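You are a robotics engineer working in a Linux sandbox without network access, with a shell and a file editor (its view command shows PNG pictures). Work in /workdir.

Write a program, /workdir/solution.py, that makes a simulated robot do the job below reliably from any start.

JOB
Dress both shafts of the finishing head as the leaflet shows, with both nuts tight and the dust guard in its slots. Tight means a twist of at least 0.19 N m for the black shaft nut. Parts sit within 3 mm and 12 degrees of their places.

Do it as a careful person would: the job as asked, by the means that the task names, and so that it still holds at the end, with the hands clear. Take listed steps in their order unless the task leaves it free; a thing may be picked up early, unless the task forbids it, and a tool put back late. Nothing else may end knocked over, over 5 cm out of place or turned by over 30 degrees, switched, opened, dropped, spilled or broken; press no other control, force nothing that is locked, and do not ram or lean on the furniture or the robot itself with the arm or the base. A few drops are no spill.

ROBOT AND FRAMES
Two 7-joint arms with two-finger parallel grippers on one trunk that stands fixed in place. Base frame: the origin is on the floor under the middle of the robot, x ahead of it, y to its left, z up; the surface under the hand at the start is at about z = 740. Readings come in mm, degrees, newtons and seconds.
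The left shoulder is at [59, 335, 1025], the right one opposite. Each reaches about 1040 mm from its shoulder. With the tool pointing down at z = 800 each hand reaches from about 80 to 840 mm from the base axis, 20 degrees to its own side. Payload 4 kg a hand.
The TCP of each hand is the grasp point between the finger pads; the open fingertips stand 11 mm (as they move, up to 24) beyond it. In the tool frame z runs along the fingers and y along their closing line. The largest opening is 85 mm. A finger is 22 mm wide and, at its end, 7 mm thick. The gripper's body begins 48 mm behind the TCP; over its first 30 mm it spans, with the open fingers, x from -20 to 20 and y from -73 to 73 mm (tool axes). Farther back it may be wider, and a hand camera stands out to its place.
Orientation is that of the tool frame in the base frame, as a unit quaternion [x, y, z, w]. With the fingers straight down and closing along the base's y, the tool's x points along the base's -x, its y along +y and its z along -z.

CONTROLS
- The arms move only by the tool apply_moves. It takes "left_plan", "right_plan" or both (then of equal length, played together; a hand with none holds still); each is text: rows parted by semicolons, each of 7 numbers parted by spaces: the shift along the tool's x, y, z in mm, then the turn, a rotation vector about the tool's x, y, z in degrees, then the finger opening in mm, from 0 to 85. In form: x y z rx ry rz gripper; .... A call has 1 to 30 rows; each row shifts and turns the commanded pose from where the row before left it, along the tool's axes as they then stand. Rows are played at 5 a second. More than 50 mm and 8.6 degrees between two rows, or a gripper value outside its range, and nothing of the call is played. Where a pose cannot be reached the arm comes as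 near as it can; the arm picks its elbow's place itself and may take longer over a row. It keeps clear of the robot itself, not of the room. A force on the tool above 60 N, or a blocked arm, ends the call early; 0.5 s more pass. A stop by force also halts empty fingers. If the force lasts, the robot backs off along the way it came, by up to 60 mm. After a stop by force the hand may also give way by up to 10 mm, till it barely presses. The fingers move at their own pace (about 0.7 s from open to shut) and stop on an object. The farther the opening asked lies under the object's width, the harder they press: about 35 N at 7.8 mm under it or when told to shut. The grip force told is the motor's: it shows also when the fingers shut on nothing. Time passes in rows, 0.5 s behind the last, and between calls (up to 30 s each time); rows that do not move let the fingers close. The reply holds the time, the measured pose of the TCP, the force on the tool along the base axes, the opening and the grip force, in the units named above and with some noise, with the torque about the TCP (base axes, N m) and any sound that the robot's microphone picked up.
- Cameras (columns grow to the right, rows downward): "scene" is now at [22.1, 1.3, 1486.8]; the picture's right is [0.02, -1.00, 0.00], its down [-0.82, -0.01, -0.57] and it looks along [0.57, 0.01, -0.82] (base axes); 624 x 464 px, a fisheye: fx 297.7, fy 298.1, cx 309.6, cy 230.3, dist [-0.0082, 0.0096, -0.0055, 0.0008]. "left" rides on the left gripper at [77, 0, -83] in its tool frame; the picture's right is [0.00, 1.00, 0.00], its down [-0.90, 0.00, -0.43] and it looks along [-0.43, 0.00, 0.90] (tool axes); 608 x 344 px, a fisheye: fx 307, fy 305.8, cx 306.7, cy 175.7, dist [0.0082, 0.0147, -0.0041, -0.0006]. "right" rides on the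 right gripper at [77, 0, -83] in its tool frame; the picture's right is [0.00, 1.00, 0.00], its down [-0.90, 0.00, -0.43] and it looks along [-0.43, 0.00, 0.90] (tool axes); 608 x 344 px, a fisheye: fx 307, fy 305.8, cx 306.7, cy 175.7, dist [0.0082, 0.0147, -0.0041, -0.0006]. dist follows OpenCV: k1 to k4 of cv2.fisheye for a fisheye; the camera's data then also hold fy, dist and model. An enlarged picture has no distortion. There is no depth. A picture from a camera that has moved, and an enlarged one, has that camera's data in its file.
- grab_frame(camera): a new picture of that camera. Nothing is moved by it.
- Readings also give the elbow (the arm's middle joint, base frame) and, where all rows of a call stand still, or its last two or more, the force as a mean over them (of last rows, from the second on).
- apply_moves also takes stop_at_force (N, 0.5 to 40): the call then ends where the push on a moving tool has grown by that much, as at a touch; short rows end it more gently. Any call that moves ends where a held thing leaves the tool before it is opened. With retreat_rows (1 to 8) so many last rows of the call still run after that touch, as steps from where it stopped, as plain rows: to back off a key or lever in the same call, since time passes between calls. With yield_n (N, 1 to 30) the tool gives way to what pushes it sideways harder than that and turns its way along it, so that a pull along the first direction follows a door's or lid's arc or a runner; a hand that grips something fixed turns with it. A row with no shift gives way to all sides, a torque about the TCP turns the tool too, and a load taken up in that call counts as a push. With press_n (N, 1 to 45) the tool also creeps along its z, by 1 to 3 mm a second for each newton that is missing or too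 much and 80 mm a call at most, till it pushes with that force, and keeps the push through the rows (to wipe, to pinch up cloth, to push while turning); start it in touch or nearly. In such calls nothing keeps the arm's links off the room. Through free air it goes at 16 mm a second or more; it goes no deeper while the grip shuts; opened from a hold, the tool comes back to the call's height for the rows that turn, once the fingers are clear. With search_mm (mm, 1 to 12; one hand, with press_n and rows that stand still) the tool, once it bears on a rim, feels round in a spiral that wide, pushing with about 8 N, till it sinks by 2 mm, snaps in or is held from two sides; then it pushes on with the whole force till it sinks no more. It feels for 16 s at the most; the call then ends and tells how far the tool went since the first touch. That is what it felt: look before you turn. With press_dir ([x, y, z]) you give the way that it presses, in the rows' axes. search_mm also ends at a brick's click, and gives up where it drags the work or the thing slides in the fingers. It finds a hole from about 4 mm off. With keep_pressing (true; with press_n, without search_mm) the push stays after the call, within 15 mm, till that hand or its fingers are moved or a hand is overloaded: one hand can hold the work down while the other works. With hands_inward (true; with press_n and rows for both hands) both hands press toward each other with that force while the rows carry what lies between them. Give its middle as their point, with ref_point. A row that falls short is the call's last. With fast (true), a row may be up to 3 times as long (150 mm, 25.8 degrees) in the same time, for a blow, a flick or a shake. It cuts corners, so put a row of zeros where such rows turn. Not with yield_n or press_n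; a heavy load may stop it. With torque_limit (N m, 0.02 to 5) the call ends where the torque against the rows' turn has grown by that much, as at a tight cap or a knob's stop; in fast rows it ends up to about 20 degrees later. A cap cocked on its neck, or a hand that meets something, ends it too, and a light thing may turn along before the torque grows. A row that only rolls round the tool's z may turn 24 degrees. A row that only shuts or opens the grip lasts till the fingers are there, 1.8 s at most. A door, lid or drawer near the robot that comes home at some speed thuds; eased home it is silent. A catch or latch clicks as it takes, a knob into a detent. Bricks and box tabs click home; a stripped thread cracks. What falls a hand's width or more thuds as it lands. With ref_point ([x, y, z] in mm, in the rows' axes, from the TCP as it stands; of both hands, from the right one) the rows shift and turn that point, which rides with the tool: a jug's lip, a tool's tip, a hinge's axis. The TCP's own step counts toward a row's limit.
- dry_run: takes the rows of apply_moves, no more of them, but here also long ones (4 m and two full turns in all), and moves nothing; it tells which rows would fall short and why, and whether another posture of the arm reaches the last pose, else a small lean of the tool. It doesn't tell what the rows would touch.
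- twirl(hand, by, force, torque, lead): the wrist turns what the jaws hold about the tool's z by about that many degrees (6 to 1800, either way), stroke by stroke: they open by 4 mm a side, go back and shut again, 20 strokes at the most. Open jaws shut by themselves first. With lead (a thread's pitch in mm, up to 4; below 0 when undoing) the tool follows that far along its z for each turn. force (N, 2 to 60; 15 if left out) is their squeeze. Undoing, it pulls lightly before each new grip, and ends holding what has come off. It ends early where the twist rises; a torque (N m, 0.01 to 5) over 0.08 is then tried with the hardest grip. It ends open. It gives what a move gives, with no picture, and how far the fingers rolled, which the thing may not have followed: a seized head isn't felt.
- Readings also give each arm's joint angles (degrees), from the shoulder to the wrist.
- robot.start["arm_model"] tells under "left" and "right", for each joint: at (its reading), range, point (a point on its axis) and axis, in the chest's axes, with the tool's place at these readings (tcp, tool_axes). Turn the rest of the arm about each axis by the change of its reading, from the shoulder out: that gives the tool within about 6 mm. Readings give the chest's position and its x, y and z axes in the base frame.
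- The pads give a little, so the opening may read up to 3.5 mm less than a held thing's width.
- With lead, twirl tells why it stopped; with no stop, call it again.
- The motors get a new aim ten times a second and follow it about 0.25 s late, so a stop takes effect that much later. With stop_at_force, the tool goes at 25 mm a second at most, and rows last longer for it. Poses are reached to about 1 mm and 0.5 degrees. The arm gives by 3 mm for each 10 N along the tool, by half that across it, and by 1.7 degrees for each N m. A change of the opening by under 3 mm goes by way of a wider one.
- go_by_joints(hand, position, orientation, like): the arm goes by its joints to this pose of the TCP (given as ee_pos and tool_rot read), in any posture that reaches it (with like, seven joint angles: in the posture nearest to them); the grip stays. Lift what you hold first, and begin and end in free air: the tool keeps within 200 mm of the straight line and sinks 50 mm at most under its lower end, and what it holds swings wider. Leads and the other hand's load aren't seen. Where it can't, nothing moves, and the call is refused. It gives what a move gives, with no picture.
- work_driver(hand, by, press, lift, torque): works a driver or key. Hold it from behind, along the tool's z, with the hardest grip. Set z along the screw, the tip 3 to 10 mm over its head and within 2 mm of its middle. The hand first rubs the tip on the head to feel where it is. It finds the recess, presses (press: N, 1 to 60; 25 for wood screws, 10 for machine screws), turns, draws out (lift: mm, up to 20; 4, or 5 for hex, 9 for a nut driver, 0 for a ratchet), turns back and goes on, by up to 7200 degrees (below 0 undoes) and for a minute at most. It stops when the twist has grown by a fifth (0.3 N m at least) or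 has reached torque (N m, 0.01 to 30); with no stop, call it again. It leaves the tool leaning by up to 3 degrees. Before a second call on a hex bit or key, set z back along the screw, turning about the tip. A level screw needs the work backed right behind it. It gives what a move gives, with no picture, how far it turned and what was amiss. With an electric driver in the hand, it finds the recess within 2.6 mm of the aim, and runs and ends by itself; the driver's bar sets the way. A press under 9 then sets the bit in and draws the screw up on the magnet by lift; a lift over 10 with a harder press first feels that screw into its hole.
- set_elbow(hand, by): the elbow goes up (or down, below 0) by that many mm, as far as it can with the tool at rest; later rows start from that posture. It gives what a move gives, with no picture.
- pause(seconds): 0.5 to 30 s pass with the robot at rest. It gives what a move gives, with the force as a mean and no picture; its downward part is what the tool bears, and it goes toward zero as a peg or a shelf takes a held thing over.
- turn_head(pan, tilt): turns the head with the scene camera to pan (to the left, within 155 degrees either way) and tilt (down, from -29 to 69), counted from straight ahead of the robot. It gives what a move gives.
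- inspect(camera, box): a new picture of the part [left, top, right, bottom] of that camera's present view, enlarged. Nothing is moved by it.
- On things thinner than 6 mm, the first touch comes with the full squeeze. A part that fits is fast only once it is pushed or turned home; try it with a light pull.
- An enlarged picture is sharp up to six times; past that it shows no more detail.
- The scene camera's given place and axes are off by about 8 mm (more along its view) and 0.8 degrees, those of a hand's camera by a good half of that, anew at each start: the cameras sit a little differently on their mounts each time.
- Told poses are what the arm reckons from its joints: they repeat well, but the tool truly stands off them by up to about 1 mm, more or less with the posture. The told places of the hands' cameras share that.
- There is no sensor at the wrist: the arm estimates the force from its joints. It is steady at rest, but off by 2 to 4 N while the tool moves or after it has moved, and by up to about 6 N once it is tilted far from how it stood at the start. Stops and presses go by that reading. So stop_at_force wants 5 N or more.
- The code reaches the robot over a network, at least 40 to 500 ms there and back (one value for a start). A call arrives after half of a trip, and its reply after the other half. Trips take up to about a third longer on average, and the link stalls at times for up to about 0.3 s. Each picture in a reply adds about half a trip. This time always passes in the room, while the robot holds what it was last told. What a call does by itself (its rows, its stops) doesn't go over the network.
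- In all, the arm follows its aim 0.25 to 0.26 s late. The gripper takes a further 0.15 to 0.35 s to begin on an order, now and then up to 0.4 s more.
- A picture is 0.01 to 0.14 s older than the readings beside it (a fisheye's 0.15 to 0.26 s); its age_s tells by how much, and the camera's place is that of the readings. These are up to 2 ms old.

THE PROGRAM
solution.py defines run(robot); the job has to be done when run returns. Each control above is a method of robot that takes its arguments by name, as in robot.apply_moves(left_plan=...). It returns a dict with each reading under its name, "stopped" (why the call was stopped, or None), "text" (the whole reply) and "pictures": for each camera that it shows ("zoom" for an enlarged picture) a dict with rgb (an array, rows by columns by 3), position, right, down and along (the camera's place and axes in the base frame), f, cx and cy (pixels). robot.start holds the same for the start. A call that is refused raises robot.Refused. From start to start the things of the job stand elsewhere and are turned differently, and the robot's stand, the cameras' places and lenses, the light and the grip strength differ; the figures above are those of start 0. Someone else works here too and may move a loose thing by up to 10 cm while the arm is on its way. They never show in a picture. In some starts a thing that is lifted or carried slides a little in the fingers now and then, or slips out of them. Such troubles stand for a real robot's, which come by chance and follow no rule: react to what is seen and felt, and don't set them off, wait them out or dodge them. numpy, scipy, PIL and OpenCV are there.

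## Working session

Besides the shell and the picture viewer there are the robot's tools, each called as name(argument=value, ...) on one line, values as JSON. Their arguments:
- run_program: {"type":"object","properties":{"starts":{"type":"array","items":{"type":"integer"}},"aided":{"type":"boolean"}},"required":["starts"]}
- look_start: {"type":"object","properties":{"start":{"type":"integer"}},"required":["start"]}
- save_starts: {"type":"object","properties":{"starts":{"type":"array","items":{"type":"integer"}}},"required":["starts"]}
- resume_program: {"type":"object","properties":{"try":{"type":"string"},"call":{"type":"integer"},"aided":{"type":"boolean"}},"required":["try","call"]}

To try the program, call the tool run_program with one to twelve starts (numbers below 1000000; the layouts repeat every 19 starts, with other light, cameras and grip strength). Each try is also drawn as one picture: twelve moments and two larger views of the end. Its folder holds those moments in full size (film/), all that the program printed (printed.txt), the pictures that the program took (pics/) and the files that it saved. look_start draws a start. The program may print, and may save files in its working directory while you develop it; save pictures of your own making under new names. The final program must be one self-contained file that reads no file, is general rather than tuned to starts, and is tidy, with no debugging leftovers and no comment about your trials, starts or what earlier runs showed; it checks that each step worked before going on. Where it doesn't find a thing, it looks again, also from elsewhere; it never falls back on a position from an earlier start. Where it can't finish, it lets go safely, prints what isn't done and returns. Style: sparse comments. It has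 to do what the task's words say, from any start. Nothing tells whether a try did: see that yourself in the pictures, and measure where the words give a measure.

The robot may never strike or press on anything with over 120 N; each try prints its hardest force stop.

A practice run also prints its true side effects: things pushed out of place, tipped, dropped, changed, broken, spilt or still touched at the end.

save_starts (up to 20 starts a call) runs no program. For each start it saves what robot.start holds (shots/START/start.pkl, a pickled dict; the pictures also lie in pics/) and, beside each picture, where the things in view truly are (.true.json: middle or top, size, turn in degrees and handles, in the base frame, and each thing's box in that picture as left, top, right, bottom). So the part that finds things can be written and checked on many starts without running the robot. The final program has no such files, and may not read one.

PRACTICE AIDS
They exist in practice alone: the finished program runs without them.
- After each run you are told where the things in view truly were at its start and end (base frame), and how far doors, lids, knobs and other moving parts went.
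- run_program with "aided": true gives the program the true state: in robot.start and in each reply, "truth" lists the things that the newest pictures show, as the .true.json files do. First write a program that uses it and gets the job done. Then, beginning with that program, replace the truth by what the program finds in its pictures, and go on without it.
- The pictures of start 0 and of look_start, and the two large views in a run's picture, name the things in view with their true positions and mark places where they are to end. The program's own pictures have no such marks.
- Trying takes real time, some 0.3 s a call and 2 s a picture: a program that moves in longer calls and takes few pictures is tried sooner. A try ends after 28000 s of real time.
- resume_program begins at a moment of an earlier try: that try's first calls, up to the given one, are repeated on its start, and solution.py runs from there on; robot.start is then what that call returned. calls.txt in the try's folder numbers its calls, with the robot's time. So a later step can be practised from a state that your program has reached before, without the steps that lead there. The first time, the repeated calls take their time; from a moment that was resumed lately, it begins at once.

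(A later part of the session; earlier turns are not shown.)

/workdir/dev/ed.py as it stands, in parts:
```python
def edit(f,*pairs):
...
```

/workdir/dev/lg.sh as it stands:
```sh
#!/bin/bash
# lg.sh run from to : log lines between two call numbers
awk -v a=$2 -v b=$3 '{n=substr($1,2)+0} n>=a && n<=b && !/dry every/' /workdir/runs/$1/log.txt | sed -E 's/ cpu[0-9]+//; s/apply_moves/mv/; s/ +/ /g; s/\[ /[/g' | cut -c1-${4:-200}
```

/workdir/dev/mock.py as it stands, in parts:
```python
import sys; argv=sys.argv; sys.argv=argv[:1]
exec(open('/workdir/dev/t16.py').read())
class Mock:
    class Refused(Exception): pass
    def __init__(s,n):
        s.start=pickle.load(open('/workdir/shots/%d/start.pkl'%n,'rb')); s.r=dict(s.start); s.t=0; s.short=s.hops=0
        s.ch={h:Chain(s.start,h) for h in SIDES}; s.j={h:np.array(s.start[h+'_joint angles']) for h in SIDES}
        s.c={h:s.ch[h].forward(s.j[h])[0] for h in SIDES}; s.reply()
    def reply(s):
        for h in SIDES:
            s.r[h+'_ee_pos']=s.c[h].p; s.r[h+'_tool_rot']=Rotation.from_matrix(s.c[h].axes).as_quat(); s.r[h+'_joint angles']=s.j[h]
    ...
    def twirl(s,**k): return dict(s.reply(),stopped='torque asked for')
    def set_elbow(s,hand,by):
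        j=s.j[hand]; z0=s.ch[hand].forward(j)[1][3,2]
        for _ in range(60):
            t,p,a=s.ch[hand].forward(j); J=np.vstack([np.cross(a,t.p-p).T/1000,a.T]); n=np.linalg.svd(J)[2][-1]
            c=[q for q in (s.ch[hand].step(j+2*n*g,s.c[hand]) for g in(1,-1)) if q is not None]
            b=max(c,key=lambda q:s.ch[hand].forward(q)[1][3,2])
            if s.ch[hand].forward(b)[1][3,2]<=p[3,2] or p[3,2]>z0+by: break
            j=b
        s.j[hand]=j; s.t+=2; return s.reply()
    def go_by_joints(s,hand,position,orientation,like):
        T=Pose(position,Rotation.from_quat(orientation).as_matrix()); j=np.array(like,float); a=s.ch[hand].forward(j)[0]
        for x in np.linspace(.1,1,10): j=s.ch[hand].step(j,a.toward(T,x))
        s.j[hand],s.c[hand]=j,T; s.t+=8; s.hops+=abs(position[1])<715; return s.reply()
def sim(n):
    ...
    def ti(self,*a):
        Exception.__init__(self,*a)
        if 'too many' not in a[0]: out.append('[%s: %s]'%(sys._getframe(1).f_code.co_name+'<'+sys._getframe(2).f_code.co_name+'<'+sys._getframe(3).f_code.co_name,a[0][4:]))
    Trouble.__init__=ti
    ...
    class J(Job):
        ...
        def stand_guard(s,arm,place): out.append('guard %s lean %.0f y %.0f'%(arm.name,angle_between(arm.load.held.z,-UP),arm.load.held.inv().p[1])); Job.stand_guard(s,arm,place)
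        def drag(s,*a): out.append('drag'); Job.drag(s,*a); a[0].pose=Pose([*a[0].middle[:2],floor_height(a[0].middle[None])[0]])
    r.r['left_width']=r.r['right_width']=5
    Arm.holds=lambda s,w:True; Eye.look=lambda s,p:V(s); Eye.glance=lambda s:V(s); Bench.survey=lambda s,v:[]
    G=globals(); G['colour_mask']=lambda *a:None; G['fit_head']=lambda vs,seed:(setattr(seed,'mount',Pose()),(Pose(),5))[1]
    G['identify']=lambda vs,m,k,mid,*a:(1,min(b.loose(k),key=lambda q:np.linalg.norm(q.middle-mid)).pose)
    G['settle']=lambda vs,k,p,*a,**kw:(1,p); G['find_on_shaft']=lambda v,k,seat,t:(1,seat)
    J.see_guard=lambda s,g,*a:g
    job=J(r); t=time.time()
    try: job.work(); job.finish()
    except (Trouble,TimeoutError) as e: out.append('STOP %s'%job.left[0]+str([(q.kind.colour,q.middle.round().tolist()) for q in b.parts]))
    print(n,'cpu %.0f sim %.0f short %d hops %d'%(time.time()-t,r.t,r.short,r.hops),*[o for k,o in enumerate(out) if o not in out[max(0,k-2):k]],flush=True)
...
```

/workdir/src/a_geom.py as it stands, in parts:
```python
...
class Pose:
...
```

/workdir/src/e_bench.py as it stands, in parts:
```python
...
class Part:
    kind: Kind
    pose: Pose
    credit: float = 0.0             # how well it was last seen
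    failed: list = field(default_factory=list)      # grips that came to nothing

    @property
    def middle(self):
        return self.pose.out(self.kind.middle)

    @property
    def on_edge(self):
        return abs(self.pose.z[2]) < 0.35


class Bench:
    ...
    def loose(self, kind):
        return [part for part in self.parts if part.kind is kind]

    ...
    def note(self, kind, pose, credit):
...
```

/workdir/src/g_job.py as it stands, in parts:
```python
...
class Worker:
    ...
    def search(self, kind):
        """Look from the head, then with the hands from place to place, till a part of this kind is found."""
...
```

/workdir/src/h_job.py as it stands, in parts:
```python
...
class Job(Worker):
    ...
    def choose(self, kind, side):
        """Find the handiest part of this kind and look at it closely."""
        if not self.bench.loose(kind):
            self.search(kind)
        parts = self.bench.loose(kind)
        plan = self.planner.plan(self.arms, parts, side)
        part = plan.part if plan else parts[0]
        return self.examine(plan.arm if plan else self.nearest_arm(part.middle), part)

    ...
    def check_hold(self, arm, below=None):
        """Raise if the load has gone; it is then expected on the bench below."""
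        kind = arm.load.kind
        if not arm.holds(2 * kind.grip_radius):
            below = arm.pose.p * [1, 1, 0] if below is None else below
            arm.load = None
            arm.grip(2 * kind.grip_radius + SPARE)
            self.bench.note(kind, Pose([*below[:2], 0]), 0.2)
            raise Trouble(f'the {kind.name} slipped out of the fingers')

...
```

run_program(starts=[5], aided=true)

```text
start 5: the program ran to its end; ended at 163 s after 29 calls; force stops 0; side effects: none; picture: runs/026_start5/film.png
truly, at the start (base frame, mm): steel flange middle [355.0, 40.0, 758.0], turned -90.0 degrees; red scouring drum middle [554.0, 256.0, 770.0], turned -97.0 degrees; orange spacer middle [471.0, -349.0, 760.0], turned 156.0 degrees; blue scouring drum middle [329.0, 232.0, 770.0], turned -42.0 degrees; orange spacer middle [382.0, -133.0, 760.0], turned -165.0 degrees; brass edge burnisher middle [457.0, 286.0, 761.0], turned 79.0 degrees; steel flange middle [295.0, 128.0, 754.0], turned -106.0 degrees; steel flange middle [350.0, -33.0, 758.0], turned 115.0 degrees; black bristle wheel middle [594.0, -354.0, 770.0], turned 175.0 degrees; orange spacer middle [291.0, -127.0, 753.0], turned -151.0 degrees; white cloth mop middle [339.0, -436.0, 769.0], turned 162.0 degrees; orange spacer middle [454.0, -470.0, 746.0], turned -75.0 degrees; green felt wheel middle [312.0, -295.0, 768.0], turned -87.0 degrees; steel flange middle [528.0, 144.0, 758.0], turned 76.0 degrees; yellow dust guard middle [572.0, -80.0, 806.0], turned -90.0 degrees; black shaft nut middle [277.0, -18.0, 748.0], turned 155.0 degrees
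truly, at the end (base frame, mm): steel flange middle [355.0, 40.0, 758.0], turned -90.0 degrees; red scouring drum middle [554.0, 256.0, 770.0], turned -97.0 degrees; orange spacer middle [471.0, -349.0, 760.0], turned 156.0 degrees; blue scouring drum middle [329.0, 232.0, 770.0], turned -42.0 degrees; orange spacer middle [382.0, -133.0, 760.0], turned -165.0 degrees; brass edge burnisher middle [457.0, 286.0, 761.0], turned 79.0 degrees; steel flange middle [295.0, 128.0, 754.0], turned -106.0 degrees; steel flange middle [350.0, -33.0, 758.0], turned 115.0 degrees; black bristle wheel middle [594.0, -354.0, 770.0], turned 175.0 degrees; orange spacer middle [291.0, -127.0, 753.0], turned -151.0 degrees; white cloth mop middle [339.0, -436.0, 769.0], turned 162.0 degrees; orange spacer middle [454.0, -470.0, 746.0], turned -75.0 degrees; green felt wheel middle [312.0, -295.0, 768.0], turned -87.0 degrees; steel flange middle [528.0, 144.0, 758.0], turned 76.0 degrees; yellow dust guard middle [572.0, -80.0, 806.0], turned -90.0 degrees; black shaft nut middle [277.0, -18.0, 748.0], turned 155.0 degrees
el [-18.  24.  55.  77. -27.  76.  20.] real [-20.  23.  52.  78. -25.  74.  19.] 38 10s time_s: 70.1 | left_ee_pos: [430.2, 720.0, 1084.2] | left_tool_rot: [0.903, 0.373, 0.198, -0.083] | left_ft_force: [-2.3, 0.8,
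[16 84s cpu1 p0] [ 29.  31. -20.  87. -53.  35.  84.] want [-47.  14.   0.  89.  -2.  52.   3.] model [-17.  19.  44.  83. -20.  66.  17.] real [-19.  19.  42.  82. -20.  65.  17.] 16 8s time_s: 83.8 | left_ee_pos: [430.1, 720.1, 1084.2] | left_tool_rot: [0.903, 0.373, 0.198, -0.083] | left_ft_force: [-0.1, 0.6,
[19 107s cpu1 p0] [  15.   53.   73.   37.  124.  -96. -175.] want [ 14.  53.   7.  33.  36.  87. -20.] model [ 14.  54.  11.  27.  33.  91. -16.] real [ 15.  53.  14.  28.  30.  89. -16.] 48 11s time_s: 106.8 | left_ee_pos: [430.0, 720.1, 1084.2] | left_tool_rot: [0.903, 0.373, 0.198, -0.083] | left_ft_force: [-1.2, 0.6
[22 121s cpu1 p0] [-65.   6. -41.  98.  -6.  66.  41.] want [   8.    6.   -1.  109. -135.  -65.   81.] model [ -25.   10.  -41.  104. -130.  -76.   80.] real [ -25.   10.  -41.  104. -130.  -75.   80.] 40 9s time_s: 120.7 | left_ee_pos: [430.1, 720.0, 1084.3] | left_tool_rot: [0.903, 0.373, 0.198, -0.083] | left_ft_force: [-0.3, -0.
[26 148s cpu2 p0] [  8.   5. -11. 104. 149. -68. -89.] want [30. 20.  0. 90.  0. 40.  0.] model [  9.  23. -34.  79.  19.  56. -12.] real [  8.  24. -36.  79.  20.  56. -13.] 35 8s time_s: 148.5 | left_ee_pos: [562.3, 22.4, 1092.9] | left_tool_rot: [0.934, -0.276, 0.219, 0.061] | left_ft_force: [2.2, 0.4, 
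[28 161s cpu2 p0] [  4.  16. -44. 114. -82. -16.  84.] want [-47.  14.   0.  89.  -2.  52.   3.] model [-31.  14.  21.  87.  -9.  56.   9.] real [-32.  14.  21.  87.  -9.  56.   9.] 25 6s time_s: 160.8 | left_ee_pos: [429.8, 718.9, 1094.8] | left_tool_rot: [0.903, 0.376, 0.195, -0.076] | left_ft_force: [-0.1, -0.
Not done: the steel flange on the left shaft; the steel flange on the right shaft; the red scouring drum on the left shaft; the black bristle wheel on the right shaft; the orange spacer on the left shaft; the orange spacer on the right shaft; the blue scouring drum on the left shaft; the white cloth mop on the right shaft; the orange spacer on the left shaft; the orange spacer on the right shaft; the brass edge burnisher on the left shaft; the green felt wheel on the right shaft; the steel flange on the left shaft; the steel flange on the right shaft; the black shaft nut on the left shaft; the black shaft nut on the right shaft; the dust guard in its slots.
[29 163s cpu2 p0] end
```

```bash
cd /workdir; cat > /tmp/e.py <<'E'
import sys; sys.path.insert(0,'/workdir/dev')
from ed import edit
edit('e_bench.py', """    failed: list = field(default_factory=list)      # grips that came to nothing
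""","""    failed: list = field(default_factory=list)      # grips that came to nothing
    dropped: bool = False
""")
edit('h_job.py', """            self.bench.note(kind, Pose([*below[:2], 0]), 0.2)
""","""            self.bench.note(kind, Pose([*below[:2], 0]), 0.2).dropped = True
""",
'''        """Find the handiest part of this kind and look at it closely."""
        if not self.bench.loose(kind):
            self.search(kind)
        parts = self.bench.loose(kind)
''','''        """Find the handiest part of this kind, or one that was dropped, and look at it closely."""
        if not self.bench.loose(kind):
            self.search(kind)
        parts = [part for part in self.bench.loose(kind) if part.dropped] or self.bench.loose(kind)
''')
E
python3 /tmp/e.py; python3 - <<'E'
s=open('/workdir/dev/mock.py').read()
i=s.index('    def set_elbow'); j=s.index('    def go_by_joints')
s=s[:i]+s[j:]
s=s.replace("        T=Pose(position,","        if REFUSE and s.loaded(): raise s.Refused('no')\n        T=Pose(position,").replace("class Mock:","import os; REFUSE=os.environ.get('REFUSE')\nclass Mock:").replace("job=J(r); t","job=J(r); r.loaded=lambda:any(a.load for a in job.arms); t").replace("if 'too many' not in a[0]:","if 'too many' not in a[0] and 'refused' not in a[0]:")
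open('/workdir/dev/mock.py','w').write(s)
E
cat dev/mockall.sh; nproc; bash dev/build.sh dev/xd.py dev/xs.py; cat src/c_fit.py
```

```text
cd /workdir; python3 dev/mock.py 0 2 4 6 8 10 12 14 16 18 > /tmp/o1 2>&1 &  python3 dev/mock.py 1 3 5 7 9 11 13 15 17 > /tmp/o2 2>&1; wait; cat /tmp/o1 /tmp/o2 | cut -c1-${1:-400}
2
2069 solution.py


# ---------------------------------------------------------------- fitting shapes to pictures

FLAT_SLACK = (4, 4, 0.3, 0.1, 0.1, 20)


def told_pose(picture):
    axes = np.column_stack([picture['right'], picture['down'], picture['along']])
    return Pose(picture['position'], Rotation.from_matrix(axes).as_matrix())


class View:
    """A picture with its camera's told pose and that pose's error, mount; hidden lists what is in the way."""

    def __init__(self, picture, told, mount, hidden=()):
        self.picture, self.rgb, self.f = picture, picture['rgb'], picture['f']
        self.told, self.mount = told, mount
        self.tone = cv2.GaussianBlur(np.log(self.rgb.astype(np.float32) + 30), (0, 0), 0.9)
        self.open = np.zeros(self.rgb.shape[:2], np.uint8)
        self.open[3:-3, 3:-3] = 1
        self.maps = {}
        for points in hidden:
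            self.paint(self.open, points)

    def paint(self, mask, points):
        """Clear the hull of these points in a mask."""
        pixels = np.clip(self.project(points), -9000, 9000)
        cv2.fillConvexPoly(mask, cv2.convexHull(np.round(pixels).astype(np.int32)), 0)

    @property
    def camera(self):
        return self.told @ self.mount

    def project(self, points):
        return project(self.picture, self.camera.into(points))

    def shows(self, pixels):
        at = np.clip(np.round(pixels).astype(int), 0, np.array(self.open.shape[::-1]) - 1)
        return self.open[at[..., 1], at[..., 0]] > 0

    def scale(self, point):
        return self.f / self.camera.into(point)[2]

    def sample(self, image, pixels):
        at = pixels.astype(np.float32)
        return cv2.remap(image, at[..., 0], at[..., 1], cv2.INTER_LINEAR, borderMode=cv2.BORDER_REPLICATE)

    def trace(self, outline, pose):
        """The samples of an outline that are in sight: points, pixels, normals, unevenness."""
        edges = outline(pose.into(self.camera.p))
        points = pose.out(edges[:, :3])
        pixels = self.project(points)
        along = unit(self.project(points + 0.01 * edges[:, 3:6] @ pose.axes.T) - pixels)
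        keep = self.shows(pixels)
        return points[keep], pixels[keep], np.c_[along[:, 1], -along[:, 0]][keep], edges[keep, 6]

    def nearest_edges(self, pixels, normals, spread):
        """Offset along each normal to the likeliest edge, and that edge's strength (0 to 1)."""
        steps = np.arange(-np.ceil(2 * spread.max()) - 2, np.ceil(2 * spread.max()) + 2.1, 0.5)
        line = pixels[:, None] + steps[None, :, None] * normals[:, None]
        aside = 1.5 * normals[:, None, ::-1] * [1, -1]
        tone = sum(self.sample(self.tone, line + k * aside) for k in (-1, 0, 1)) / 3
        slope = np.linalg.norm(tone[:, 2:] - tone[:, :-2], axis=2)
        before, here, after = slope[:, :-2], slope[:, 1:-1], slope[:, 2:]
        strength = np.where((here > before) & (here >= after), here ** 2 / (here ** 2 + 0.05 ** 2), 0)
        steps = steps[2:-2]
        best = np.arange(len(pixels)), (strength * np.exp(-0.5 * (steps / spread[:, None]) ** 2)).argmax(1)
        bend = np.minimum(before[best] - 2 * here[best] + after[best], -1e-9)
        return steps[best[1]] + np.clip(0.25 * (before[best] - after[best]) / bend, -0.5, 0.5), strength[best]

    def responses(self, shrink):
        """Edge strength across eight directions in a shrunken picture."""
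        if shrink in self.maps:
            return self.maps[shrink]
        small = cv2.resize(self.tone, None, fx=shrink, fy=shrink, interpolation=cv2.INTER_AREA)
        small = cv2.GaussianBlur(small, (0, 0), 0.6)
        gx, gy = cv2.Sobel(small, -1, 1, 0) / 8, cv2.Sobel(small, -1, 0, 1) / 8
        slopes = [np.linalg.norm(gx * np.cos(a) + gy * np.sin(a), axis=2) for a in np.arange(8) * np.pi / 8]
        maps = [np.maximum(slopes[k] - 1.3 * slopes[k - 4], 0) for k in range(8)]
        self.maps[shrink] = [cv2.GaussianBlur(m / (m + 0.05), (0, 0), 0.8).astype(np.float32) for m in maps]
        return self.maps[shrink]


def project(picture, local):
    x, y, z = np.moveaxis(local, -1, 0)
    if 'dist' not in picture:
        gain = 1 / np.maximum(z, 1e-3)
    else:
        r = np.maximum(np.hypot(x, y), 1e-9)
        t = np.arctan2(r, z)
        gain = t * np.polyval([*picture['dist'][::-1], 1], t * t) / r
    return np.stack([picture['cx'] + picture['f'] * x * gain,
                     picture['cy'] + picture.get('fy', picture['f']) * y * gain], -1)


def match(view, outline, poses, radius, density):
    """Slide each pose's outline up to radius mm across the picture; the best fit first."""
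    shrink = 1 / max(1, round(2 * view.scale(poses[0].p) / density) / 2)
    reach = int(radius * view.scale(poses[0].p) * shrink) + 1
    maps = [np.pad(m, reach) for m in view.responses(shrink)]
    found = []
    for pose in poses:
        points, pixels, normals, _ = view.trace(outline, pose)
        if len(pixels) < 20:
            continue
        bins = np.round(np.arctan2(normals[:, 1], normals[:, 0]) * 8 / np.pi).astype(int) % 8
        total = np.zeros((2 * reach + 1,) * 2, np.float32)
        for (u, v), k in zip(np.round((pixels + 0.5) * shrink - 0.5).astype(int), bins):
            patch = maps[k][v:v + 2 * reach + 1, u:u + 2 * reach + 1]
            if patch.shape == total.shape:
                total += patch
        v, u = np.unravel_index(total.argmax(), total.shape)
        middle, camera = points.mean(0), view.camera
        ray = middle - camera.p + camera.axes[:, :2] @ [u - reach, v - reach] / shrink / view.scale(middle)
        moved = camera.p + ray * (middle[2] - camera.p[2]) / ray[2] - middle
        found.append((total[v, u] / len(pixels), pose.shifted(moved)))
    return [pose for _, pose in sorted(found, key=lambda item: -item[0])]


def refine(views, outline, pose, spreads, slack=(5, 5, 5, 20, 20, 20), mount_slack=None):
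    """Pull a pose (and the camera's mount) onto the pictures' edges, searching spreads mm far.

    slack is how far the pose may stray, in mm and degrees along the base axes."""
    size = 6 if mount_slack is None else 12
    prior = 1 / np.r_[slack, () if mount_slack is None else mount_slack] ** 2
    moved = np.zeros(size)
    for spread in spreads:
        rows, offsets, widths, strengths = [], [], [], []
        for view in views:
            points, pixels, normals, rough = view.trace(outline, pose)
            if len(points) == 0:
                continue
            camera = view.camera
            local, scale = camera.into(points), view.scale(points.mean(0))
            width = np.maximum(np.hypot(spread, rough) * scale, 1.0)
            offset, strength = view.nearest_edges(pixels, normals, width)
            pull = np.c_[normals, -(normals * local[:, :2]).sum(1) / local[:, 2]] * view.f / local[:, 2:]
            world = pull @ camera.axes.T
            rows.append(np.c_[world, np.radians(np.cross(points - pose.p, world)),
                              -pull, -np.radians(np.cross(local, pull))][:, :size])
            offsets.append(offset), widths.append(width), strengths.append(strength)
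        if not rows:
            break
        rows, offsets, widths, strengths = map(np.concatenate, (rows, offsets, widths, strengths))
        step = np.zeros(size)
        for _ in range(4):
            miss = (offsets - rows @ step) / widths
            weight = strengths / widths ** 2 / (1 + 2 * miss ** 2) ** 2
            step = np.linalg.solve((rows.T * weight) @ rows + np.diag(prior),
                                   (rows.T * weight) @ offsets - prior * moved)
        moved += step
        pose = Pose(pose.p + step[:3], rot(step[3:6]) @ pose.axes)
        if mount_slack is not None:
            mount = views[0].mount @ Pose(step[6:9], rot(step[9:]))
            for view in views:
                view.mount = mount
    return pose


def support(view, outline, pose, spread=0.25):
    """The share of an outline that the picture bears out."""
    points, pixels, normals, rough = view.trace(outline, pose)
    if len(points) < 20:
        return 0.0
    width = np.maximum(np.hypot(spread, rough) * view.scale(points.mean(0)), 1.0)
    offset, strength = view.nearest_edges(pixels, normals, width)
    return float(np.mean(strength * np.exp(-0.5 * (offset / width) ** 2)))


def converge(first, last, count):
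    return np.geomspace(first, last, count)


def settle(views, kind, pose, slack=(5, 5, 5, 20, 20, 20), square=True):
    """Refine a part's pose, with the turn of its square hole if asked; returns (support, pose)."""
    pose = refine(views, kind.round_outline, pose, converge(1.5, 0.4, 6), slack)
    outline = kind.outline if square else kind.round_outline
    if square and not kind.bore:
        face = kind.square[40:] if pose.into(views[-1].camera.p)[2] > 0 else kind.square[:40]
        turns = [pose @ Pose(axes=rot([0, 0, a])) for a in range(-45, 45, 2)]
        pose = max(turns, key=lambda turned: support(views[-1], lambda eye: face, turned, 0.35))
    pose = refine(views, outline, pose, converge(0.5, 0.25, 4), slack)
    return np.mean([support(view, outline, pose) for view in views]), pose


def cone(tilts):
    """Directions at these angles from the vertical, about 15 degrees apart."""
    return [rot([0, 0, a]) @ rot([0, tilt, 0]) @ UP for tilt in tilts
            for a in np.linspace(0, 360, max(1, round(22 * np.sin(np.radians(tilt)))), endpoint=False)]


def floor_height(points):
    """The height of what lies under these points, leaving its very edge aside."""
    height = np.full(points.shape[:-1], float(TABLE_Z))
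    for low, high in (BOARD, PLATE, HOUSING):
        height[(abs(points - np.add(low, high) / 2) < np.subtract(high, low) / 2 - 3)[..., :2].all(-1)] = high[2]
    return height


def lay(view, kind, pose):
    """Move a part along its line of sight till it rests on the bench."""
    ray = pose.out(kind.middle) - view.camera.p
    shifts = (np.arange(70, TABLE_Z, -1.0) - pose.out(kind.middle)[2])[:, None] * ray / ray[2]
    points = pose.out(kind.hull) + shifts[:, None]
    return pose.shifted(shifts[((points[..., 2] - floor_height(points)).min(1) < 0.5).argmax()])


def triangulate(views, kind, pose):
    """Move a part along the last view's line of sight to where the first view shows it."""
    other = match(views[0], kind.round_outline, [pose], 8, 1.5)
    if not other:
        return pose
    near, far = views[-1].camera.p, views[0].camera.p
    rays = np.c_[pose.out(kind.middle) - near, far - other[0].out(kind.middle)]
    return pose.shifted((np.linalg.lstsq(rays, far - near, rcond=None)[0][0] - 1) * rays[:, 0])


def locate(views, kind, middle, radius, axes):
    """Find a part within radius of middle, its axis near one of axes; returns (support, pose)."""
    guesses = [Pose(middle, tipping(axis)) @ Pose(-kind.middle) for axis in axes]
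    guesses = [lay(views[-1], kind, guess) for guess in guesses]
    poses = [lay(views[-1], kind, pose) for pose in match(views[-1], kind.round_outline, guesses, radius, 1.2)[:5]]
    if len(views) > 1 and len(axes) > 1:
        poses += [triangulate(views, kind, pose) for pose in poses[:3]]
    slack = (4, 4, 3, 20, 20, 20) if len(axes) > 1 else FLAT_SLACK
    fits = [settle(views, kind, pose, slack, square=False) for pose in poses]
    fit, pose = max(fits, key=lambda fit: fit[0], default=(0.0, None))
    return fit, lay(views[0], kind, pose) if pose and len(views) == 1 else pose
```

```bash
cd /workdir; (REFUSE=1 nohup bash dev/mockall.sh 600 > /tmp/mock_refuse.txt 2>&1 &)
```

```text
(no output)
```

run_program(starts=[5,6,8,9], aided=true)

```text
start 5: the program ran to its end; ended at 1530 s after 699 calls; force stops 0; side effects: none; picture: runs/027_start5/film.png
truly, at the start (base frame, mm): steel flange middle [355.0, 40.0, 758.0], turned -90.0 degrees; red scouring drum middle [554.0, 256.0, 770.0], turned -97.0 degrees; orange spacer middle [471.0, -349.0, 760.0], turned 156.0 degrees; blue scouring drum middle [329.0, 232.0, 770.0], turned -42.0 degrees; orange spacer middle [382.0, -133.0, 760.0], turned -165.0 degrees; brass edge burnisher middle [457.0, 286.0, 761.0], turned 79.0 degrees; steel flange middle [295.0, 128.0, 754.0], turned -106.0 degrees; steel flange middle [350.0, -33.0, 758.0], turned 115.0 degrees; black bristle wheel middle [594.0, -354.0, 770.0], turned 175.0 degrees; orange spacer middle [291.0, -127.0, 753.0], turned -151.0 degrees; white cloth mop middle [339.0, -436.0, 769.0], turned 162.0 degrees; orange spacer middle [454.0, -470.0, 746.0], turned -75.0 degrees; green felt wheel middle [312.0, -295.0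, 768.0], turned -87.0 degrees; steel flange middle [528.0, 144.0, 758.0], turned 76.0 degrees; yellow dust guard middle [572.0, -80.0, 806.0], turned -90.0 degrees; black shaft nut middle [277.0, -18.0, 748.0], turned 155.0 degrees
truly, at the end (base frame, mm): steel flange middle [466.0, -12.0, 913.0], turned -120.0 degrees; red scouring drum middle [465.0, -12.0, 819.0], turned 91.0 degrees; orange spacer middle [466.0, -12.0, 841.0], turned -164.0 degrees; blue scouring drum middle [465.0, -12.0, 863.0], turned -90.0 degrees; orange spacer middle [465.0, -12.0, 885.0], turned 175.0 degrees; brass edge burnisher middle [465.0, -12.0, 900.0], turned -90.0 degrees; steel flange middle [465.0, -148.0, 921.0], turned -9.0 degrees; steel flange middle [465.0, -149.0, 798.0], turned 157.0 degrees; black bristle wheel middle [465.0, -148.0, 819.0], turned -90.0 degrees; orange spacer middle [465.0, -148.0, 883.0], turned 97.0 degrees; white cloth mop middle [465.0, -148.0, 862.0], turned -180.0 degrees; orange spacer middle [465.0, -148.0, 841.0], turned -26.0 degrees; green felt wheel middle [465.0, -148.0, 902.0], turned -90.0 degrees; steel flange middle [465.0, -12.0, 798.0], turned 66.0 degrees; yellow dust guard middle [524.0, -80.0, 816.0], turned -90.0 degrees; black shaft nut middle [465.0, -12.0, 927.0], turned -174.0 degrees
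[60 99s cpu6 p17] TROUBLE the right arm finds no clear way
[179 308s cpu39 p36] TROUBLE the fingers missed the black bristle wheel
[327 586s cpu67 p54] TROUBLE the white cloth mop slipped out of the fingers
The finishing head is dressed.
[699 1530s cpu118 p102] end

start 6: the program ran to its end; ended at 1459 s after 637 calls; force stops 0; side effects: none; picture: runs/027_start6/film.png
truly, at the start (base frame, mm): steel flange middle [421.0, 150.0, 744.0], turned -97.0 degrees; red scouring drum middle [707.0, 225.0, 770.0], turned -11.0 degrees; orange spacer middle [534.0, -322.0, 760.0], turned 135.0 degrees; blue scouring drum middle [500.0, -1.0, 770.0], turned -175.0 degrees; orange spacer middle [424.0, -391.0, 746.0], turned 92.0 degrees; brass edge burnisher middle [602.0, 180.0, 763.0], turned -55.0 degrees; steel flange middle [438.0, -176.0, 753.0], turned 28.0 degrees; steel flange middle [438.0, -89.0, 752.0], turned -40.0 degrees; black bristle wheel middle [683.0, -425.0, 770.0], turned -70.0 degrees; orange spacer middle [502.0, -389.0, 760.0], turned -135.0 degrees; white cloth mop middle [470.0, -500.0, 767.0], turned 37.0 degrees; orange spacer middle [797.0, -356.0, 746.0], turned 28.0 degrees; green felt wheel middle [450.0, -296.0, 767.0], turned 2.0 degrees; steel flange middle [709.0, 129.0, 758.0], turned 65.0 degrees; yellow dust guard middle [722.0, -130.0, 806.0], turned -90.0 degrees; black shaft nut middle [611.0, 69.0, 762.0], turned 109.0 degrees
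truly, at the end (base frame, mm): steel flange middle [615.0, -197.0, 798.0], turned -97.0 degrees; red scouring drum middle [615.0, -62.0, 819.0], turned -92.0 degrees; orange spacer middle [615.0, -62.0, 885.0], turned -154.0 degrees; blue scouring drum middle [615.0, -62.0, 863.0], turned 179.0 degrees; orange spacer middle [615.0, -198.0, 883.0], turned 115.0 degrees; brass edge burnisher middle [615.0, -62.0, 900.0], turned -89.0 degrees; steel flange middle [615.0, -198.0, 921.0], turned 32.0 degrees; steel flange middle [616.0, -62.0, 913.0], turned 34.0 degrees; black bristle wheel middle [615.0, -197.0, 819.0], turned -90.0 degrees; orange spacer middle [615.0, -199.0, 841.0], turned -72.0 degrees; white cloth mop middle [616.0, -198.0, 862.0], turned -179.0 degrees; orange spacer middle [615.0, -62.0, 841.0], turned 57.0 degrees; green felt wheel middle [616.0, -198.0, 902.0], turned 0.0 degrees; steel flange middle [615.0, -62.0, 798.0], turned 51.0 degrees; yellow dust guard middle [674.0, -130.0, 816.0], turned -90.0 degrees; black shaft nut middle [615.0, -198.0, 935.0], turned 81.0 degrees
[236 419s cpu36 p43] TROUBLE the fingers missed the orange spacer
The finishing head is dressed.
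[637 1459s cpu97 p97] end

start 8: the program ran to its end; ended at 1243 s after 638 calls; force stops 0; side effects: none; picture: runs/027_start8/film.png
truly, at the start (base frame, mm): steel flange middle [543.0, 212.0, 758.0], turned 95.0 degrees; red scouring drum middle [629.0, 304.0, 770.0], turned -7.0 degrees; orange spacer middle [589.0, -138.0, 760.0], turned -71.0 degrees; blue scouring drum middle [501.0, 359.0, 770.0], turned -79.0 degrees; orange spacer middle [532.0, -163.0, 760.0], turned 140.0 degrees; brass edge burnisher middle [590.0, 386.0, 761.0], turned 172.0 degrees; steel flange middle [451.0, 227.0, 757.0], turned -177.0 degrees; steel flange middle [482.0, 57.0, 758.0], turned -180.0 degrees; black bristle wheel middle [765.0, -264.0, 768.0], turned 17.0 degrees; white cloth mop middle [465.0, -311.0, 769.0], turned 61.0 degrees; orange spacer middle [622.0, -255.0, 760.0], turned 71.0 degrees; green felt wheel middle [432.0, -151.0, 763.0], turned 175.0 degrees; steel flange middle [729.0, 220.0, 758.0], turned -19.0 degrees; yellow dust guard middle [722.0, 20.0, 806.0], turned -90.0 degrees; black shaft nut middle [416.0, 140.0, 748.0], turned 23.0 degrees; black shaft nut middle [424.0, -19.0, 748.0], turned -77.0 degrees
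truly, at the end (base frame, mm): steel flange middle [615.0, -47.0, 798.0], turned 54.0 degrees; red scouring drum middle [615.0, 89.0, 819.0], turned 0.0 degrees; orange spacer middle [615.0, -48.0, 841.0], turned -78.0 degrees; blue scouring drum middle [615.0, 89.0, 863.0], turned -90.0 degrees; orange spacer middle [615.0, 89.0, 885.0], turned 178.0 degrees; brass edge burnisher middle [590.0, 387.0, 761.0], turned 172.0 degrees; steel flange middle [451.0, 227.0, 757.0], turned -177.0 degrees; steel flange middle [482.0, 57.0, 758.0], turned -180.0 degrees; black bristle wheel middle [615.0, -47.0, 819.0], turned 90.0 degrees; orange spacer middle [764.0, -57.0, 754.0], turned -98.0 degrees; white cloth mop middle [615.0, -48.0, 862.0], turned 90.0 degrees; orange spacer middle [615.0, 89.0, 841.0], turned 112.0 degrees; green felt wheel middle [432.0, -151.0, 763.0], turned 175.0 degrees; steel flange middle [615.0, 89.0, 798.0], turned -31.0 degrees; yellow dust guard middle [727.0, 20.0, 806.0], turned -90.0 degrees; black shaft nut middle [416.0, 140.0, 748.0], turned 23.0 degrees
right', np.float64(0.0), array([ 0.1,  0.8, -0.6]), array([ 0.4, -0.6, -0.7]), array([ 37.6, -13.7,   0. ]))
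[439 773s cpu156 p73] dragplan [148.4 -80.7   0.4] ('right', np.float64(0.0), array([ 0.1,  0.8, -0.6]), array([ 0.4, -0.6, -0.7]), array([ 37.6, -13.7,   0. ]))
[456 816s cpu173 p75] dragplan [148.5 -80.4   0.3] ('right', np.float64(0.0), array([ 0.1,  0.8, -0.6]), array([ 0.4, -0.6, -0.7]), array([ 37.6, -13.7,   0. ]))
[473 856s cpu188 p77] dragplan [147.8 -80.2   0.6] ('right', np.float64(0.0), array([ 0.1,  0.8, -0.6]), array([ 0.4, -0.6, -0.7]), array([ 37.6, -13.7,   0. ]))
[490 895s cpu202 p79] dragplan [148.9 -79.1   0.2] ('right', np.float64(0.0), array([ 0.1,  0.8, -0.6]), array([ 0.4, -0.6, -0.7]), array([ 37.6, -13.7,   0. ]))
[507 933s cpu217 p81] dragplan [148.8 -78.9   0.2] ('right', np.float64(0.0), array([ 0.1,  0.8, -0.6]), array([ 0.4, -0.6, -0.7]), array([ 37.6, -13.7,   0. ]))
[524 972s cpu232 p83] dragplan [148.5 -78.4   0.4] ('right', np.float64(0.0), array([ 0.1,  0.8, -0.6]), array([ 0.4, -0.6, -0.7]), array([ 37.6, -13.7,   0. ]))
[541 1010s cpu248 p85] dragplan [148.3 -78.3   0.4] ('right', np.float64(0.0), array([ 0.1,  0.8, -0.6]), array([ 0.4, -0.6, -0.7]), array([ 37.6, -13.7,   0. ]))
[558 1048s cpu263 p87] dragplan [148.6 -78.2   0.3] ('right', np.float64(0.0), array([ 0.1,  0.8, -0.6]), array([ 0.4, -0.6, -0.7]), array([ 37.6, -13.7,   0. ]))
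[575 1087s cpu279 p89] dragplan [148.4 -78.    0.3] ('right', np.float64(0.0), array([ 0.1,  0.8, -0.6]), array([ 0.4, -0.6, -0.7]), array([ 37.6, -13.7,   0. ]))
[592 1126s cpu296 p91] dragplan [148.8 -77.7   0.3] ('right', np.float64(0.0), array([ 0.1,  0.8, -0.6]), array([ 0.4, -0.6, -0.7]), array([ 37.6, -13.7,   0. ]))
[609 1166s cpu315 p93] dragplan [149.  -77.7   0.2] ('right', np.float64(0.0), array([ 0.1,  0.8, -0.6]), array([ 0.4, -0.6, -0.7]), array([ 37.6, -13.7,   0. ]))
[626 1207s cpu331 p95] dragplan [149.  -77.3   0.1] ('right', np.float64(0.0), array([ 0.1,  0.8, -0.6]), array([ 0.4, -0.6, -0.7]), array([ 37.6, -13.7,   0. ]))
[635 1235s cpu331 p95] TROUBLE it took too many attempts
Stopped because it took too many attempts.
Not done: the orange spacer on the right shaft; the brass edge burnisher on the left shaft; the green felt wheel on the right shaft; the steel flange on the left shaft; the steel flange on the right shaft; the black shaft nut on the left shaft; the black shaft nut on the right shaft; the dust guard in its slots.
[638 1243s cpu331 p95] end

start 9: the program ran to its end; ended at 1439 s after 639 calls; force stops 0; side effects: none; picture: runs/027_start9/film.png
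truly, at the start (base frame, mm): steel flange middle [471.0, 120.0, 758.0], turned 84.0 degrees; red scouring drum middle [626.0, 263.0, 770.0], turned 1.0 degrees; orange spacer middle [422.0, -24.0, 760.0], turned 177.0 degrees; blue scouring drum middle [332.0, 253.0, 764.0], turned -74.0 degrees; orange spacer middle [383.0, -77.0, 760.0], turned 89.0 degrees; brass edge burnisher middle [503.0, 205.0, 763.0], turned -108.0 degrees; steel flange middle [330.0, 6.0, 744.0], turned 115.0 degrees; steel flange middle [323.0, 176.0, 744.0], turned -170.0 degrees; black bristle wheel middle [683.0, -339.0, 765.0], turned -42.0 degrees; orange spacer middle [545.0, -265.0, 760.0], turned -90.0 degrees; white cloth mop middle [420.0, -422.0, 769.0], turned 68.0 degrees; orange spacer middle [700.0, -233.0, 746.0], turned 73.0 degrees; green felt wheel middle [410.0, -260.0, 768.0], turned -55.0 degrees; steel flange middle [602.0, 105.0, 758.0], turned -109.0 degrees; yellow dust guard middle [622.0, -80.0, 806.0], turned -90.0 degrees; black shaft nut middle [394.0, 125.0, 762.0], turned 147.0 degrees
truly, at the end (base frame, mm): steel flange middle [515.0, -148.0, 798.0], turned 74.0 degrees; red scouring drum middle [515.0, -12.0, 819.0], turned 0.0 degrees; orange spacer middle [515.0, -147.0, 841.0], turned -162.0 degrees; blue scouring drum middle [515.0, -12.0, 863.0], turned 180.0 degrees; orange spacer middle [516.0, -148.0, 883.0], turned 104.0 degrees; brass edge burnisher middle [515.0, -12.0, 900.0], turned -90.0 degrees; steel flange middle [516.0, -147.0, 921.0], turned 133.0 degrees; steel flange middle [515.0, -11.0, 913.0], turned 69.0 degrees; black bristle wheel middle [515.0, -148.0, 819.0], turned -91.0 degrees; orange spacer middle [515.0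, -12.0, 885.0], turned -93.0 degrees; white cloth mop middle [515.0, -148.0, 862.0], turned 88.0 degrees; orange spacer middle [515.0, -12.0, 841.0], turned 84.0 degrees; green felt wheel middle [515.0, -148.0, 902.0], turned -1.0 degrees; steel flange middle [515.0, -12.0, 798.0], turned -131.0 degrees; yellow dust guard middle [574.0, -80.0, 816.0], turned -90.0 degrees; black shaft nut middle [515.0, -12.0, 927.0], turned 140.0 degrees
[58 90s cpu6 p17] TROUBLE the right arm finds no clear way
[321 557s cpu55 p56] TROUBLE the orange spacer is not where it was
The finishing head is dressed.
[639 1438s cpu105 p101] end
```

```bash
cd /workdir; cat /tmp/mock_refuse.txt; grep -n "=====" runs/027_start8/log.txt | tail -2; dev/lg.sh 027_start8 340 445 220
```

```text
0 cpu 32 sim 856 short 0 hops 5 relay-dark guard right lean 10 y 0
2 cpu 23 sim 833 short 0 hops 5 guard right lean 20 y 17
4 cpu 45 sim 906 short 4 hops 5 drag guard right lean 30 y 17
6 cpu 28 sim 897 short 39 hops 6 relay-dark guard right lean 10 y 0
8 cpu 44 sim 897 short 0 hops 7 drag guard left lean 20 y -0
10 cpu 38 sim 867 short 0 hops 3 guard right lean 20 y 17
no park
12 cpu 44 sim 840 short 0 hops 7 [travel<calibrate<prepare: left arm finds no clear way] drag guard right lean 10 y 0
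14 cpu 51 sim 872 short 0 hops 7 drag relay-dark guard right lean 10 y 0
16 cpu 36 sim 957 short 7 hops 10 relay-dark guard right lean 0 y 0
18 cpu 37 sim 886 short 4 hops 5 relay-dark guard right lean 10 y 0
1 cpu 24 sim 895 short 4 hops 8 relay-dark guard left lean 20 y -0
3 cpu 31 sim 950 short 5 hops 9 relay-dark guard right lean 0 y 0
5 cpu 28 sim 948 short 0 hops 6 [travel<calibrate<prepare: right arm finds no clear way] guard right lean 0 y 0
7 cpu 23 sim 902 short 4 hops 9 relay-dark guard right lean 10 y 0
9 cpu 33 sim 910 short 0 hops 4 [travel<calibrate<prepare: right arm finds no clear way] relay-dark guard right lean 0 y 0
11 cpu 40 sim 867 short 0 hops 2 drag relay-dark guard right lean 10 y 0
13 cpu 38 sim 862 short 0 hops 8 guard right lean 0 y 0
no park
15 cpu 31 sim 990 short 6 hops 12 [travel<calibrate<prepare: right arm finds no clear way] [travel<carry<hover: left arm finds no clear way] relay-dark guard right lean 0 y 0
17 cpu 46 sim 902 short 6 hops 5 drag relay-dark guard right lean 30 y 34
275:[332 550s cpu63 p59] ===== the orange spacer on the left shaft
300:[360 586s cpu65 p63] ===== the orange spacer on the right shaft
[340 559s p61] examined orange spacer left [-83.4 -183. 0. ] tilt 0.0 yaw -0 0.85
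[340 559s p61] plan orange spacer left ('left', '', np.float64(0.4), 'lean 40', array([-83.4, -183. , 6. ]), array([0. , 68. , 126.5]))
[342 562s p61] mv l [-87.2 -177.1 91.9] F [0.5 1.7 -1.7] w 42.4 0.1 j [27 46 -21 98 11 1 12] 
[344 564s p61] mv l [-86.5 -177.6 56.8] F [1.5 0.8 -0.8] w 42.4 0.0 j [28 50 -19 98 12 -3 12] 
[345 565s p61] mv l {'stop_at_force': 9} [-86.7 -177.4 26.5] F [1.3 -1. 0.4] w 42.4 0.0 j [29 53 -18 98 12 -7 13] 
[346 566s p61] mv l [-86.7 -177.5 26.7] F [1.2 0.1 -0.7] w 31.3 24.6 j [30 53 -17 98 11 -7 12] 
[347 568s p61] mv l [-86.1 -177.3 56.6] F [0.3 0.4 -2.1] w 31.3 24.7 j [29 50 -19 98 11 -4 12] 
[348 570s p61] mv l [-86.8 -176.8 91.8] F [0.8 -0.4 -2.5] w 31.3 24.6 j [28 46 -20 98 11 1 12] 
[350 574s p61] mv l [-6.5 71.1 229.7] F [0.9 -2.1 -1.6] w 31.3 24.4 j [28 21 4 107 9 12 -14] 
[352 575s p62] held orange spacer 0.94 [-0.2 -0.1 -0.3] [-0.3 -0.1 0. ]
[353 576s p62] mv l [-5.8 71. 216. ] F [-0.8 -1.8 0.6] w 31.3 24.1 j [30 23 6 108 10 10 -14] 
[354 579s p62] mv l {'stop_at_force': 8} [-5.8 70.8 153.4] F [0.3 -1.2 -0.2] w 31.3 24.6 j [32 29 9 112 10 -1 -16] 
[355 580s p62] mv l [-5.8 71.1 153.2] F [-0.1 0.4 -1.2] w 42.4 0.0 j [32 29 9 112 10 -1 -16] 
[356 582s p62] mv l [-5.7 71.4 230.3] F [0.3 -1.4 -1.3] w 42.4 0.1 j [29 21 5 107 9 12 -14] 
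[358 585s p62] mv l [-39.3 130.6 185.5] F [2.8 -1.4 -1.8] w 85.3 0.1 j [-51 67 -62 120 79 -20 2] 
[360 586s p63] seat orange spacer 0.83 [0.1 0.3 0.1] 0.1
[360 586s p63] ===== the orange spacer on the right shaft
[360 586s p63] plan orange spacer right None
[362 592s p63] mv l [121. 53.1 137.6] F [0.9 0. 1. ] w 85.3 0.0 j [-8 63 -17 63 126 -58 -67] 
[366 596s p64] mv l [123.6 -46. 124.2] F [-0.4 2.7 -1.2] w 85.3 0.1 j [28 56 18 56 136 -52 -118] 
[368 597s p65] examined orange spacer left [144.9 -81.7 -4.4] tilt 39.4 yaw 0 0.84
[368 597s p65] plan orange spacer right None
[368 597s p65] dragplan [148.7 -81.7 0.2] ('right', np.float64(0.0), array([0.1, 0.8, -0.6]), array([0.4, -0.6, -0.7]), array([37.6, -13.7, 0. ]))
[369 614s p65] mv r [-184.4 -740.5 330.8] F [1.5 -0.5 -1.6] w 0.0 25.2 j [-48 14 0 89 -1 52 3] 
[371 616s p65] mv l [123.5 -45.9 319.4] F [-0.2 0.2 -0.3] w 85.3 0.1 j [26 52 23 28 141 -80 -136] 
[372 625s p65] go_by_joints l [-183.6 700.3 330.2] F [-0.2 -2.6 -0.5] w 85.3 0.1 j [-48 14 -2 89 0 52 2] 
[374 630s p65] mv r [154.3 -95. 84.2] F [1. 0.8 1.4] w 0.0 24.5 j [-12 74 -36 50 -25 54 37] 
[376 632s p65] mv r [155.8 -95.7 38.1] F [2.3 0.1 1.7] w 0.0 24.8 j [-11 79 -36 49 -25 52 40] 
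[377 634s p65] mv r {'stop_at_force': 5} [156.2 -95.9 24. ] F [1.4 1.7 2.4] w 0.0 25.0 j [-11 80 -36 48 -25 52 41] 
[378 634s p65] mv r [156. -95.9 24.5] F [2. 1.9 1.6] w 0.0 24.8 j [-11 80 -36 48 -25 52 41] 
[379 637s p65] mv r {'stop_at_force': 12} [193.7 -109.3 24.4] F [1.8 2.2 0.8] w 0.0 25.2 j [-8 85 -34 31 -24 63 37] 
[380 638s p65] mv r [193.6 -109.7 84.4] F [1.6 1.5 1.9] w 0.0 25.0 j [-8 80 -34 33 -24 64 33] 
[380 638s p65] plan orange spacer right ('right', '', np.float64(2.0), 'lean 55', array([186.3, -95.4, 0.2]), array([0. , -68. , 124.5]))
[382 642s p65] mv r [131.9 -174.9 80.7] F [2.3 3.4 -1. ] w 85.3 0.1 j [-34 76 -58 86 -13 11 90] 
[386 647s p66] mv r [101.3 -116. 124.4] F [2.4 0.3 -1. ] w 85.3 0.0 j [19 51 3 61 -8 54 22] 
[388 648s p67] examined orange spacer right [145.3 -81.5 -4.4] tilt 39.2 yaw -0 0.71
[388 648s p67] plan orange spacer right None
[388 648s p67] dragplan [149. -81.4 0.2] ('right', np.float64(0.0), array([0.1, 0.8, -0.6]), array([0.4, -0.6, -0.7]), array([37.6, -13.7, 0. ]))
[389 664s p67] mv r [101.4 -115.1 124.3] F [1.3 0.8 -0.6] w 0.0 25.0 j [19 51 3 60 -8 55 22] 
[391 668s p67] mv r [155.9 -95.7 84.9] F [2.2 0. 1.9] w 0.0 24.6 j [-8 72 -24 50 -39 58 43] 
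[393 670s p67] mv r [156.6 -95.4 36.6] F [2.6 0.6 1.9] w 0.0 24.6 j [-8 77 -24 48 -39 56 46] 
[394 672s p67] mv r {'stop_at_force': 5} [156.5 -95.3 23. ] F [4.7 1.9 3.1] w 0.0 20.7 j [-8 78 -24 48 -39 55 47] 
[395 673s p67] mv r [156.2 -95.4 23.3] F [4.8 1.5 2.3] w 0.0 21.0 j [-8 78 -24 48 -39 55 47] 
[396 676s p67] mv r {'stop_at_force': 12} [193.6 -108.8 24.6] F [3.2 2.2 1.7] w 0.0 24.5 j [-6 84 -22 31 -37 65 41] 
[397 678s p67] mv r [194.4 -109.4 83.5] F [1.9 1.6 0.8] w 0.0 25.0 j [-6 78 -22 32 -37 67 37] 
[397 678s p67] plan orange spacer right ('right', '', np.float64(2.0), 'lean 55', array([186.6, -95.1, 0.2]), array([0. , -68. , 124.5]))
[399 682s p67] mv r [131.9 -174. 80.1] F [2.5 2.5 -1. ] w 85.3 0.1 j [-32 72 -52 86 -38 13 112] 
[403 687s p68] mv r [101.1 -115.1 123.9] F [1.1 -0.6 -2.1] w 85.3 0.1 j [27 52 21 61 -26 57 32] 
[405 688s p69] examined orange spacer right [145.1 -81.3 -4.4] tilt 39.5 yaw -0 0.71
[405 688s p69] plan orange spacer right None
[405 688s p69] dragplan [148.9 -81.2 0.3] ('right', np.float64(0.0), array([0.1, 0.8, -0.6]), array([0.4, -0.6, -0.7]), array([37.6, -13.7, 0. ]))
[406 707s p69] mv r [101.2 -115.2 123.5] F [1.3 0.5 -1.9] w 0.0 24.7 j [27 52 21 61 -26 57 31] 
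[408 710s p69] mv r [155.6 -95.5 84.9] F [1.7 1.2 1.8] w 0.0 24.4 j [-1 70 -4 51 -59 64 50] 
[410 713s p69] mv r [155.9 -94.3 37. ] F [1.8 1.7 2.2] w 0.0 24.1 j [-1 74 -5 50 -60 62 53] 
[411 714s p69] mv r {'stop_at_force': 5} [156.6 -94.9 22.4] F [1.8 0.8 2.6] w 0.0 21.1 j [-1 76 -5 49 -60 61 54] 
[412 715s p69] mv r [155.6 -94.6 23.6] F [2.4 -0.1 1.3] w 0.0 21.2 j [-1 75 -5 50 -60 61 54] 
[413 717s p69] mv r {'stop_at_force': 12} [192.9 -108.9 24.1] F [0.9 1.8 1.6] w 0.0 24.4 j [-1 82 -3 32 -57 68 45] 
[414 719s p69] mv r [193.5 -108.4 84.2] F [2.3 1.9 0.1] w 0.0 23.9 j [-1 76 -3 34 -56 70 42] 
[414 719s p69] plan orange spacer right ('right', '', np.float64(2.0), 'lean 55', array([186.5, -94.9, 0.3]), array([0. , -68. , 124.5]))
[416 722s p69] mv r [132.4 -173.8 80.1] F [2. 1.1 0.6] w 84.8 0.1 j [-28 67 -42 86 -61 20 128] 
[420 728s p70] mv r [100.8 -113.8 124.5] F [0.9 1.1 -2.1] w 84.8 0.1 j [33 54 36 61 -39 61 38] 
[422 729s p71] examined orange spacer right [144.1 -81.1 -2.4] tilt 41.2 yaw 0 0.66
[422 729s p71] plan orange spacer right None
[422 729s p71] dragplan [148. -81. 2.1] ('right', np.float64(0.0), array([0.1, 0.8, -0.6]), array([0.4, -0.6, -0.7]), array([37.6, -13.7, 0. ]))
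[423 750s p71] mv r [100.6 -114.3 124. ] F [1.9 1.2 -0.5] w 0.0 23.6 j [33 54 36 61 -39 61 38] 
[425 754s p71] mv r [155.7 -94.8 86.7] F [2.3 2.2 1.5] w 0.0 23.7 j [4 69 11 51 -72 70 52] 
[427 757s p71] mv r [155.2 -94.7 38.9] F [2.8 1.9 1.2] w 0.0 23.5 j [4 74 11 50 -74 69 56] 
[428 758s p71] mv r {'stop_at_force': 5} [155.8 -94.6 24.9] F [1.9 0.6 1.8] w 0.0 23.4 j [4 75 10 50 -74 68 56] 
[429 759s p71] mv r [155.7 -94.8 25.3] F [1.8 1.4 0.9] w 0.0 23.6 j [4 75 11 50 -74 68 56] 
[430 761s p71] mv r {'stop_at_force': 12} [192. -108.5 25.3] F [2.8 1.1 0.6] w 0.0 23.6 j [2 82 12 33 -72 72 48] 
[431 762s p71] mv r [193. -107.9 85.7] F [2.3 2.3 0.7] w 0.0 23.8 j [2 76 12 35 -70 74 44] 
[431 762s p71] plan orange spacer right ('right', '', np.float64(2.2), 'lean 55', array([185.6, -94.7, 2.1]), array([0. , -68. , 124.5]))
[433 766s p71] mv r [130.8 -173.5 81.8] F [2.1 2.7 0.9] w 85.3 0.1 j [-20 62 -27 87 -80 30 139] 
[437 772s p72] mv r [100.4 -113.9 123.7] F [2.3 0.9 -1.8] w 85.3 0.0 j [36 55 44 62 -46 64 42] 
[439 773s p73] examined orange spacer right [144.4 -80.8 -4.1] tilt 40.6 yaw 0 0.70
[439 773s p73] plan orange spacer right None
[439 773s p73] dragplan [148.4 -80.7 0.4] ('right', np.float64(0.0), array([0.1, 0.8, -0.6]), array([0.4, -0.6, -0.7]), array([37.6, -13.7, 0. ]))
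[440 792s p73] mv r [100.6 -114.4 123.5] F [2.6 1.4 -1.6] w 0.0 24.8 j [36 55 43 62 -46 64 42] 
[442 796s p73] mv r [155.3 -93.8 85.1] F [2. 1.8 0.6] w 0.0 25.1 j [8 70 19 51 -79 74 54] 
[444 798s p73] mv r [155.8 -94.1 37.2] F [1.7 2.5 0.3] w 0.0 24.5 j [7 74 18 50 -80 72 57] 
[445 799s p73] mv r {'stop_at_force': 5} [156.4 -94.5 22.4] F [3. 1.8 1. ] w 0.0 21.4 j [7 76 17 50 -80 71 58] 
```

```bash
cd /workdir; cat dev/sv.py; python3 dev/sv.py 027_start8/v065 027_start8/v067 027_start8/v095; cat dev/t20.py
```

```text
exec(open('/workdir/dev/lib.py').read())
fs=[f for a in sys.argv[1:] for f in sorted(glob.glob('/workdir/runs/'+a+'*.pkl'))]
showviews(fs,min(4,len(fs)),480 if len(fs)>2 else 608)
import sys; argv=sys.argv; sys.argv=argv[:1]
exec(open('/workdir/dev/t16.py').read())
def ckworld(path):
    c=pickle.load(open(path,'rb')); r=R(); r.start=c['start']; link=Link(r); arms=[Arm(link,x) for x in SIDES]; b=Bench()
    K={k.name:k for k in KIT}; up=lambda p:p and Pose(*p); P=lambda q:Part(K[q[0]],up(q[1]),q[2])
    b.parts=[P(q) for q in c['parts']]; b.stacks={s:[P(q) for q in v] for s,v in c['stacks'].items()}; b.guard=Part(GUARD,up(c['guard'])); b.leaflet=up(c['leaflet'])
    for a,t in zip(arms,c['arms']): a.frame,a.mount=up(t[0]),up(t[1])
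    return arms,b
```

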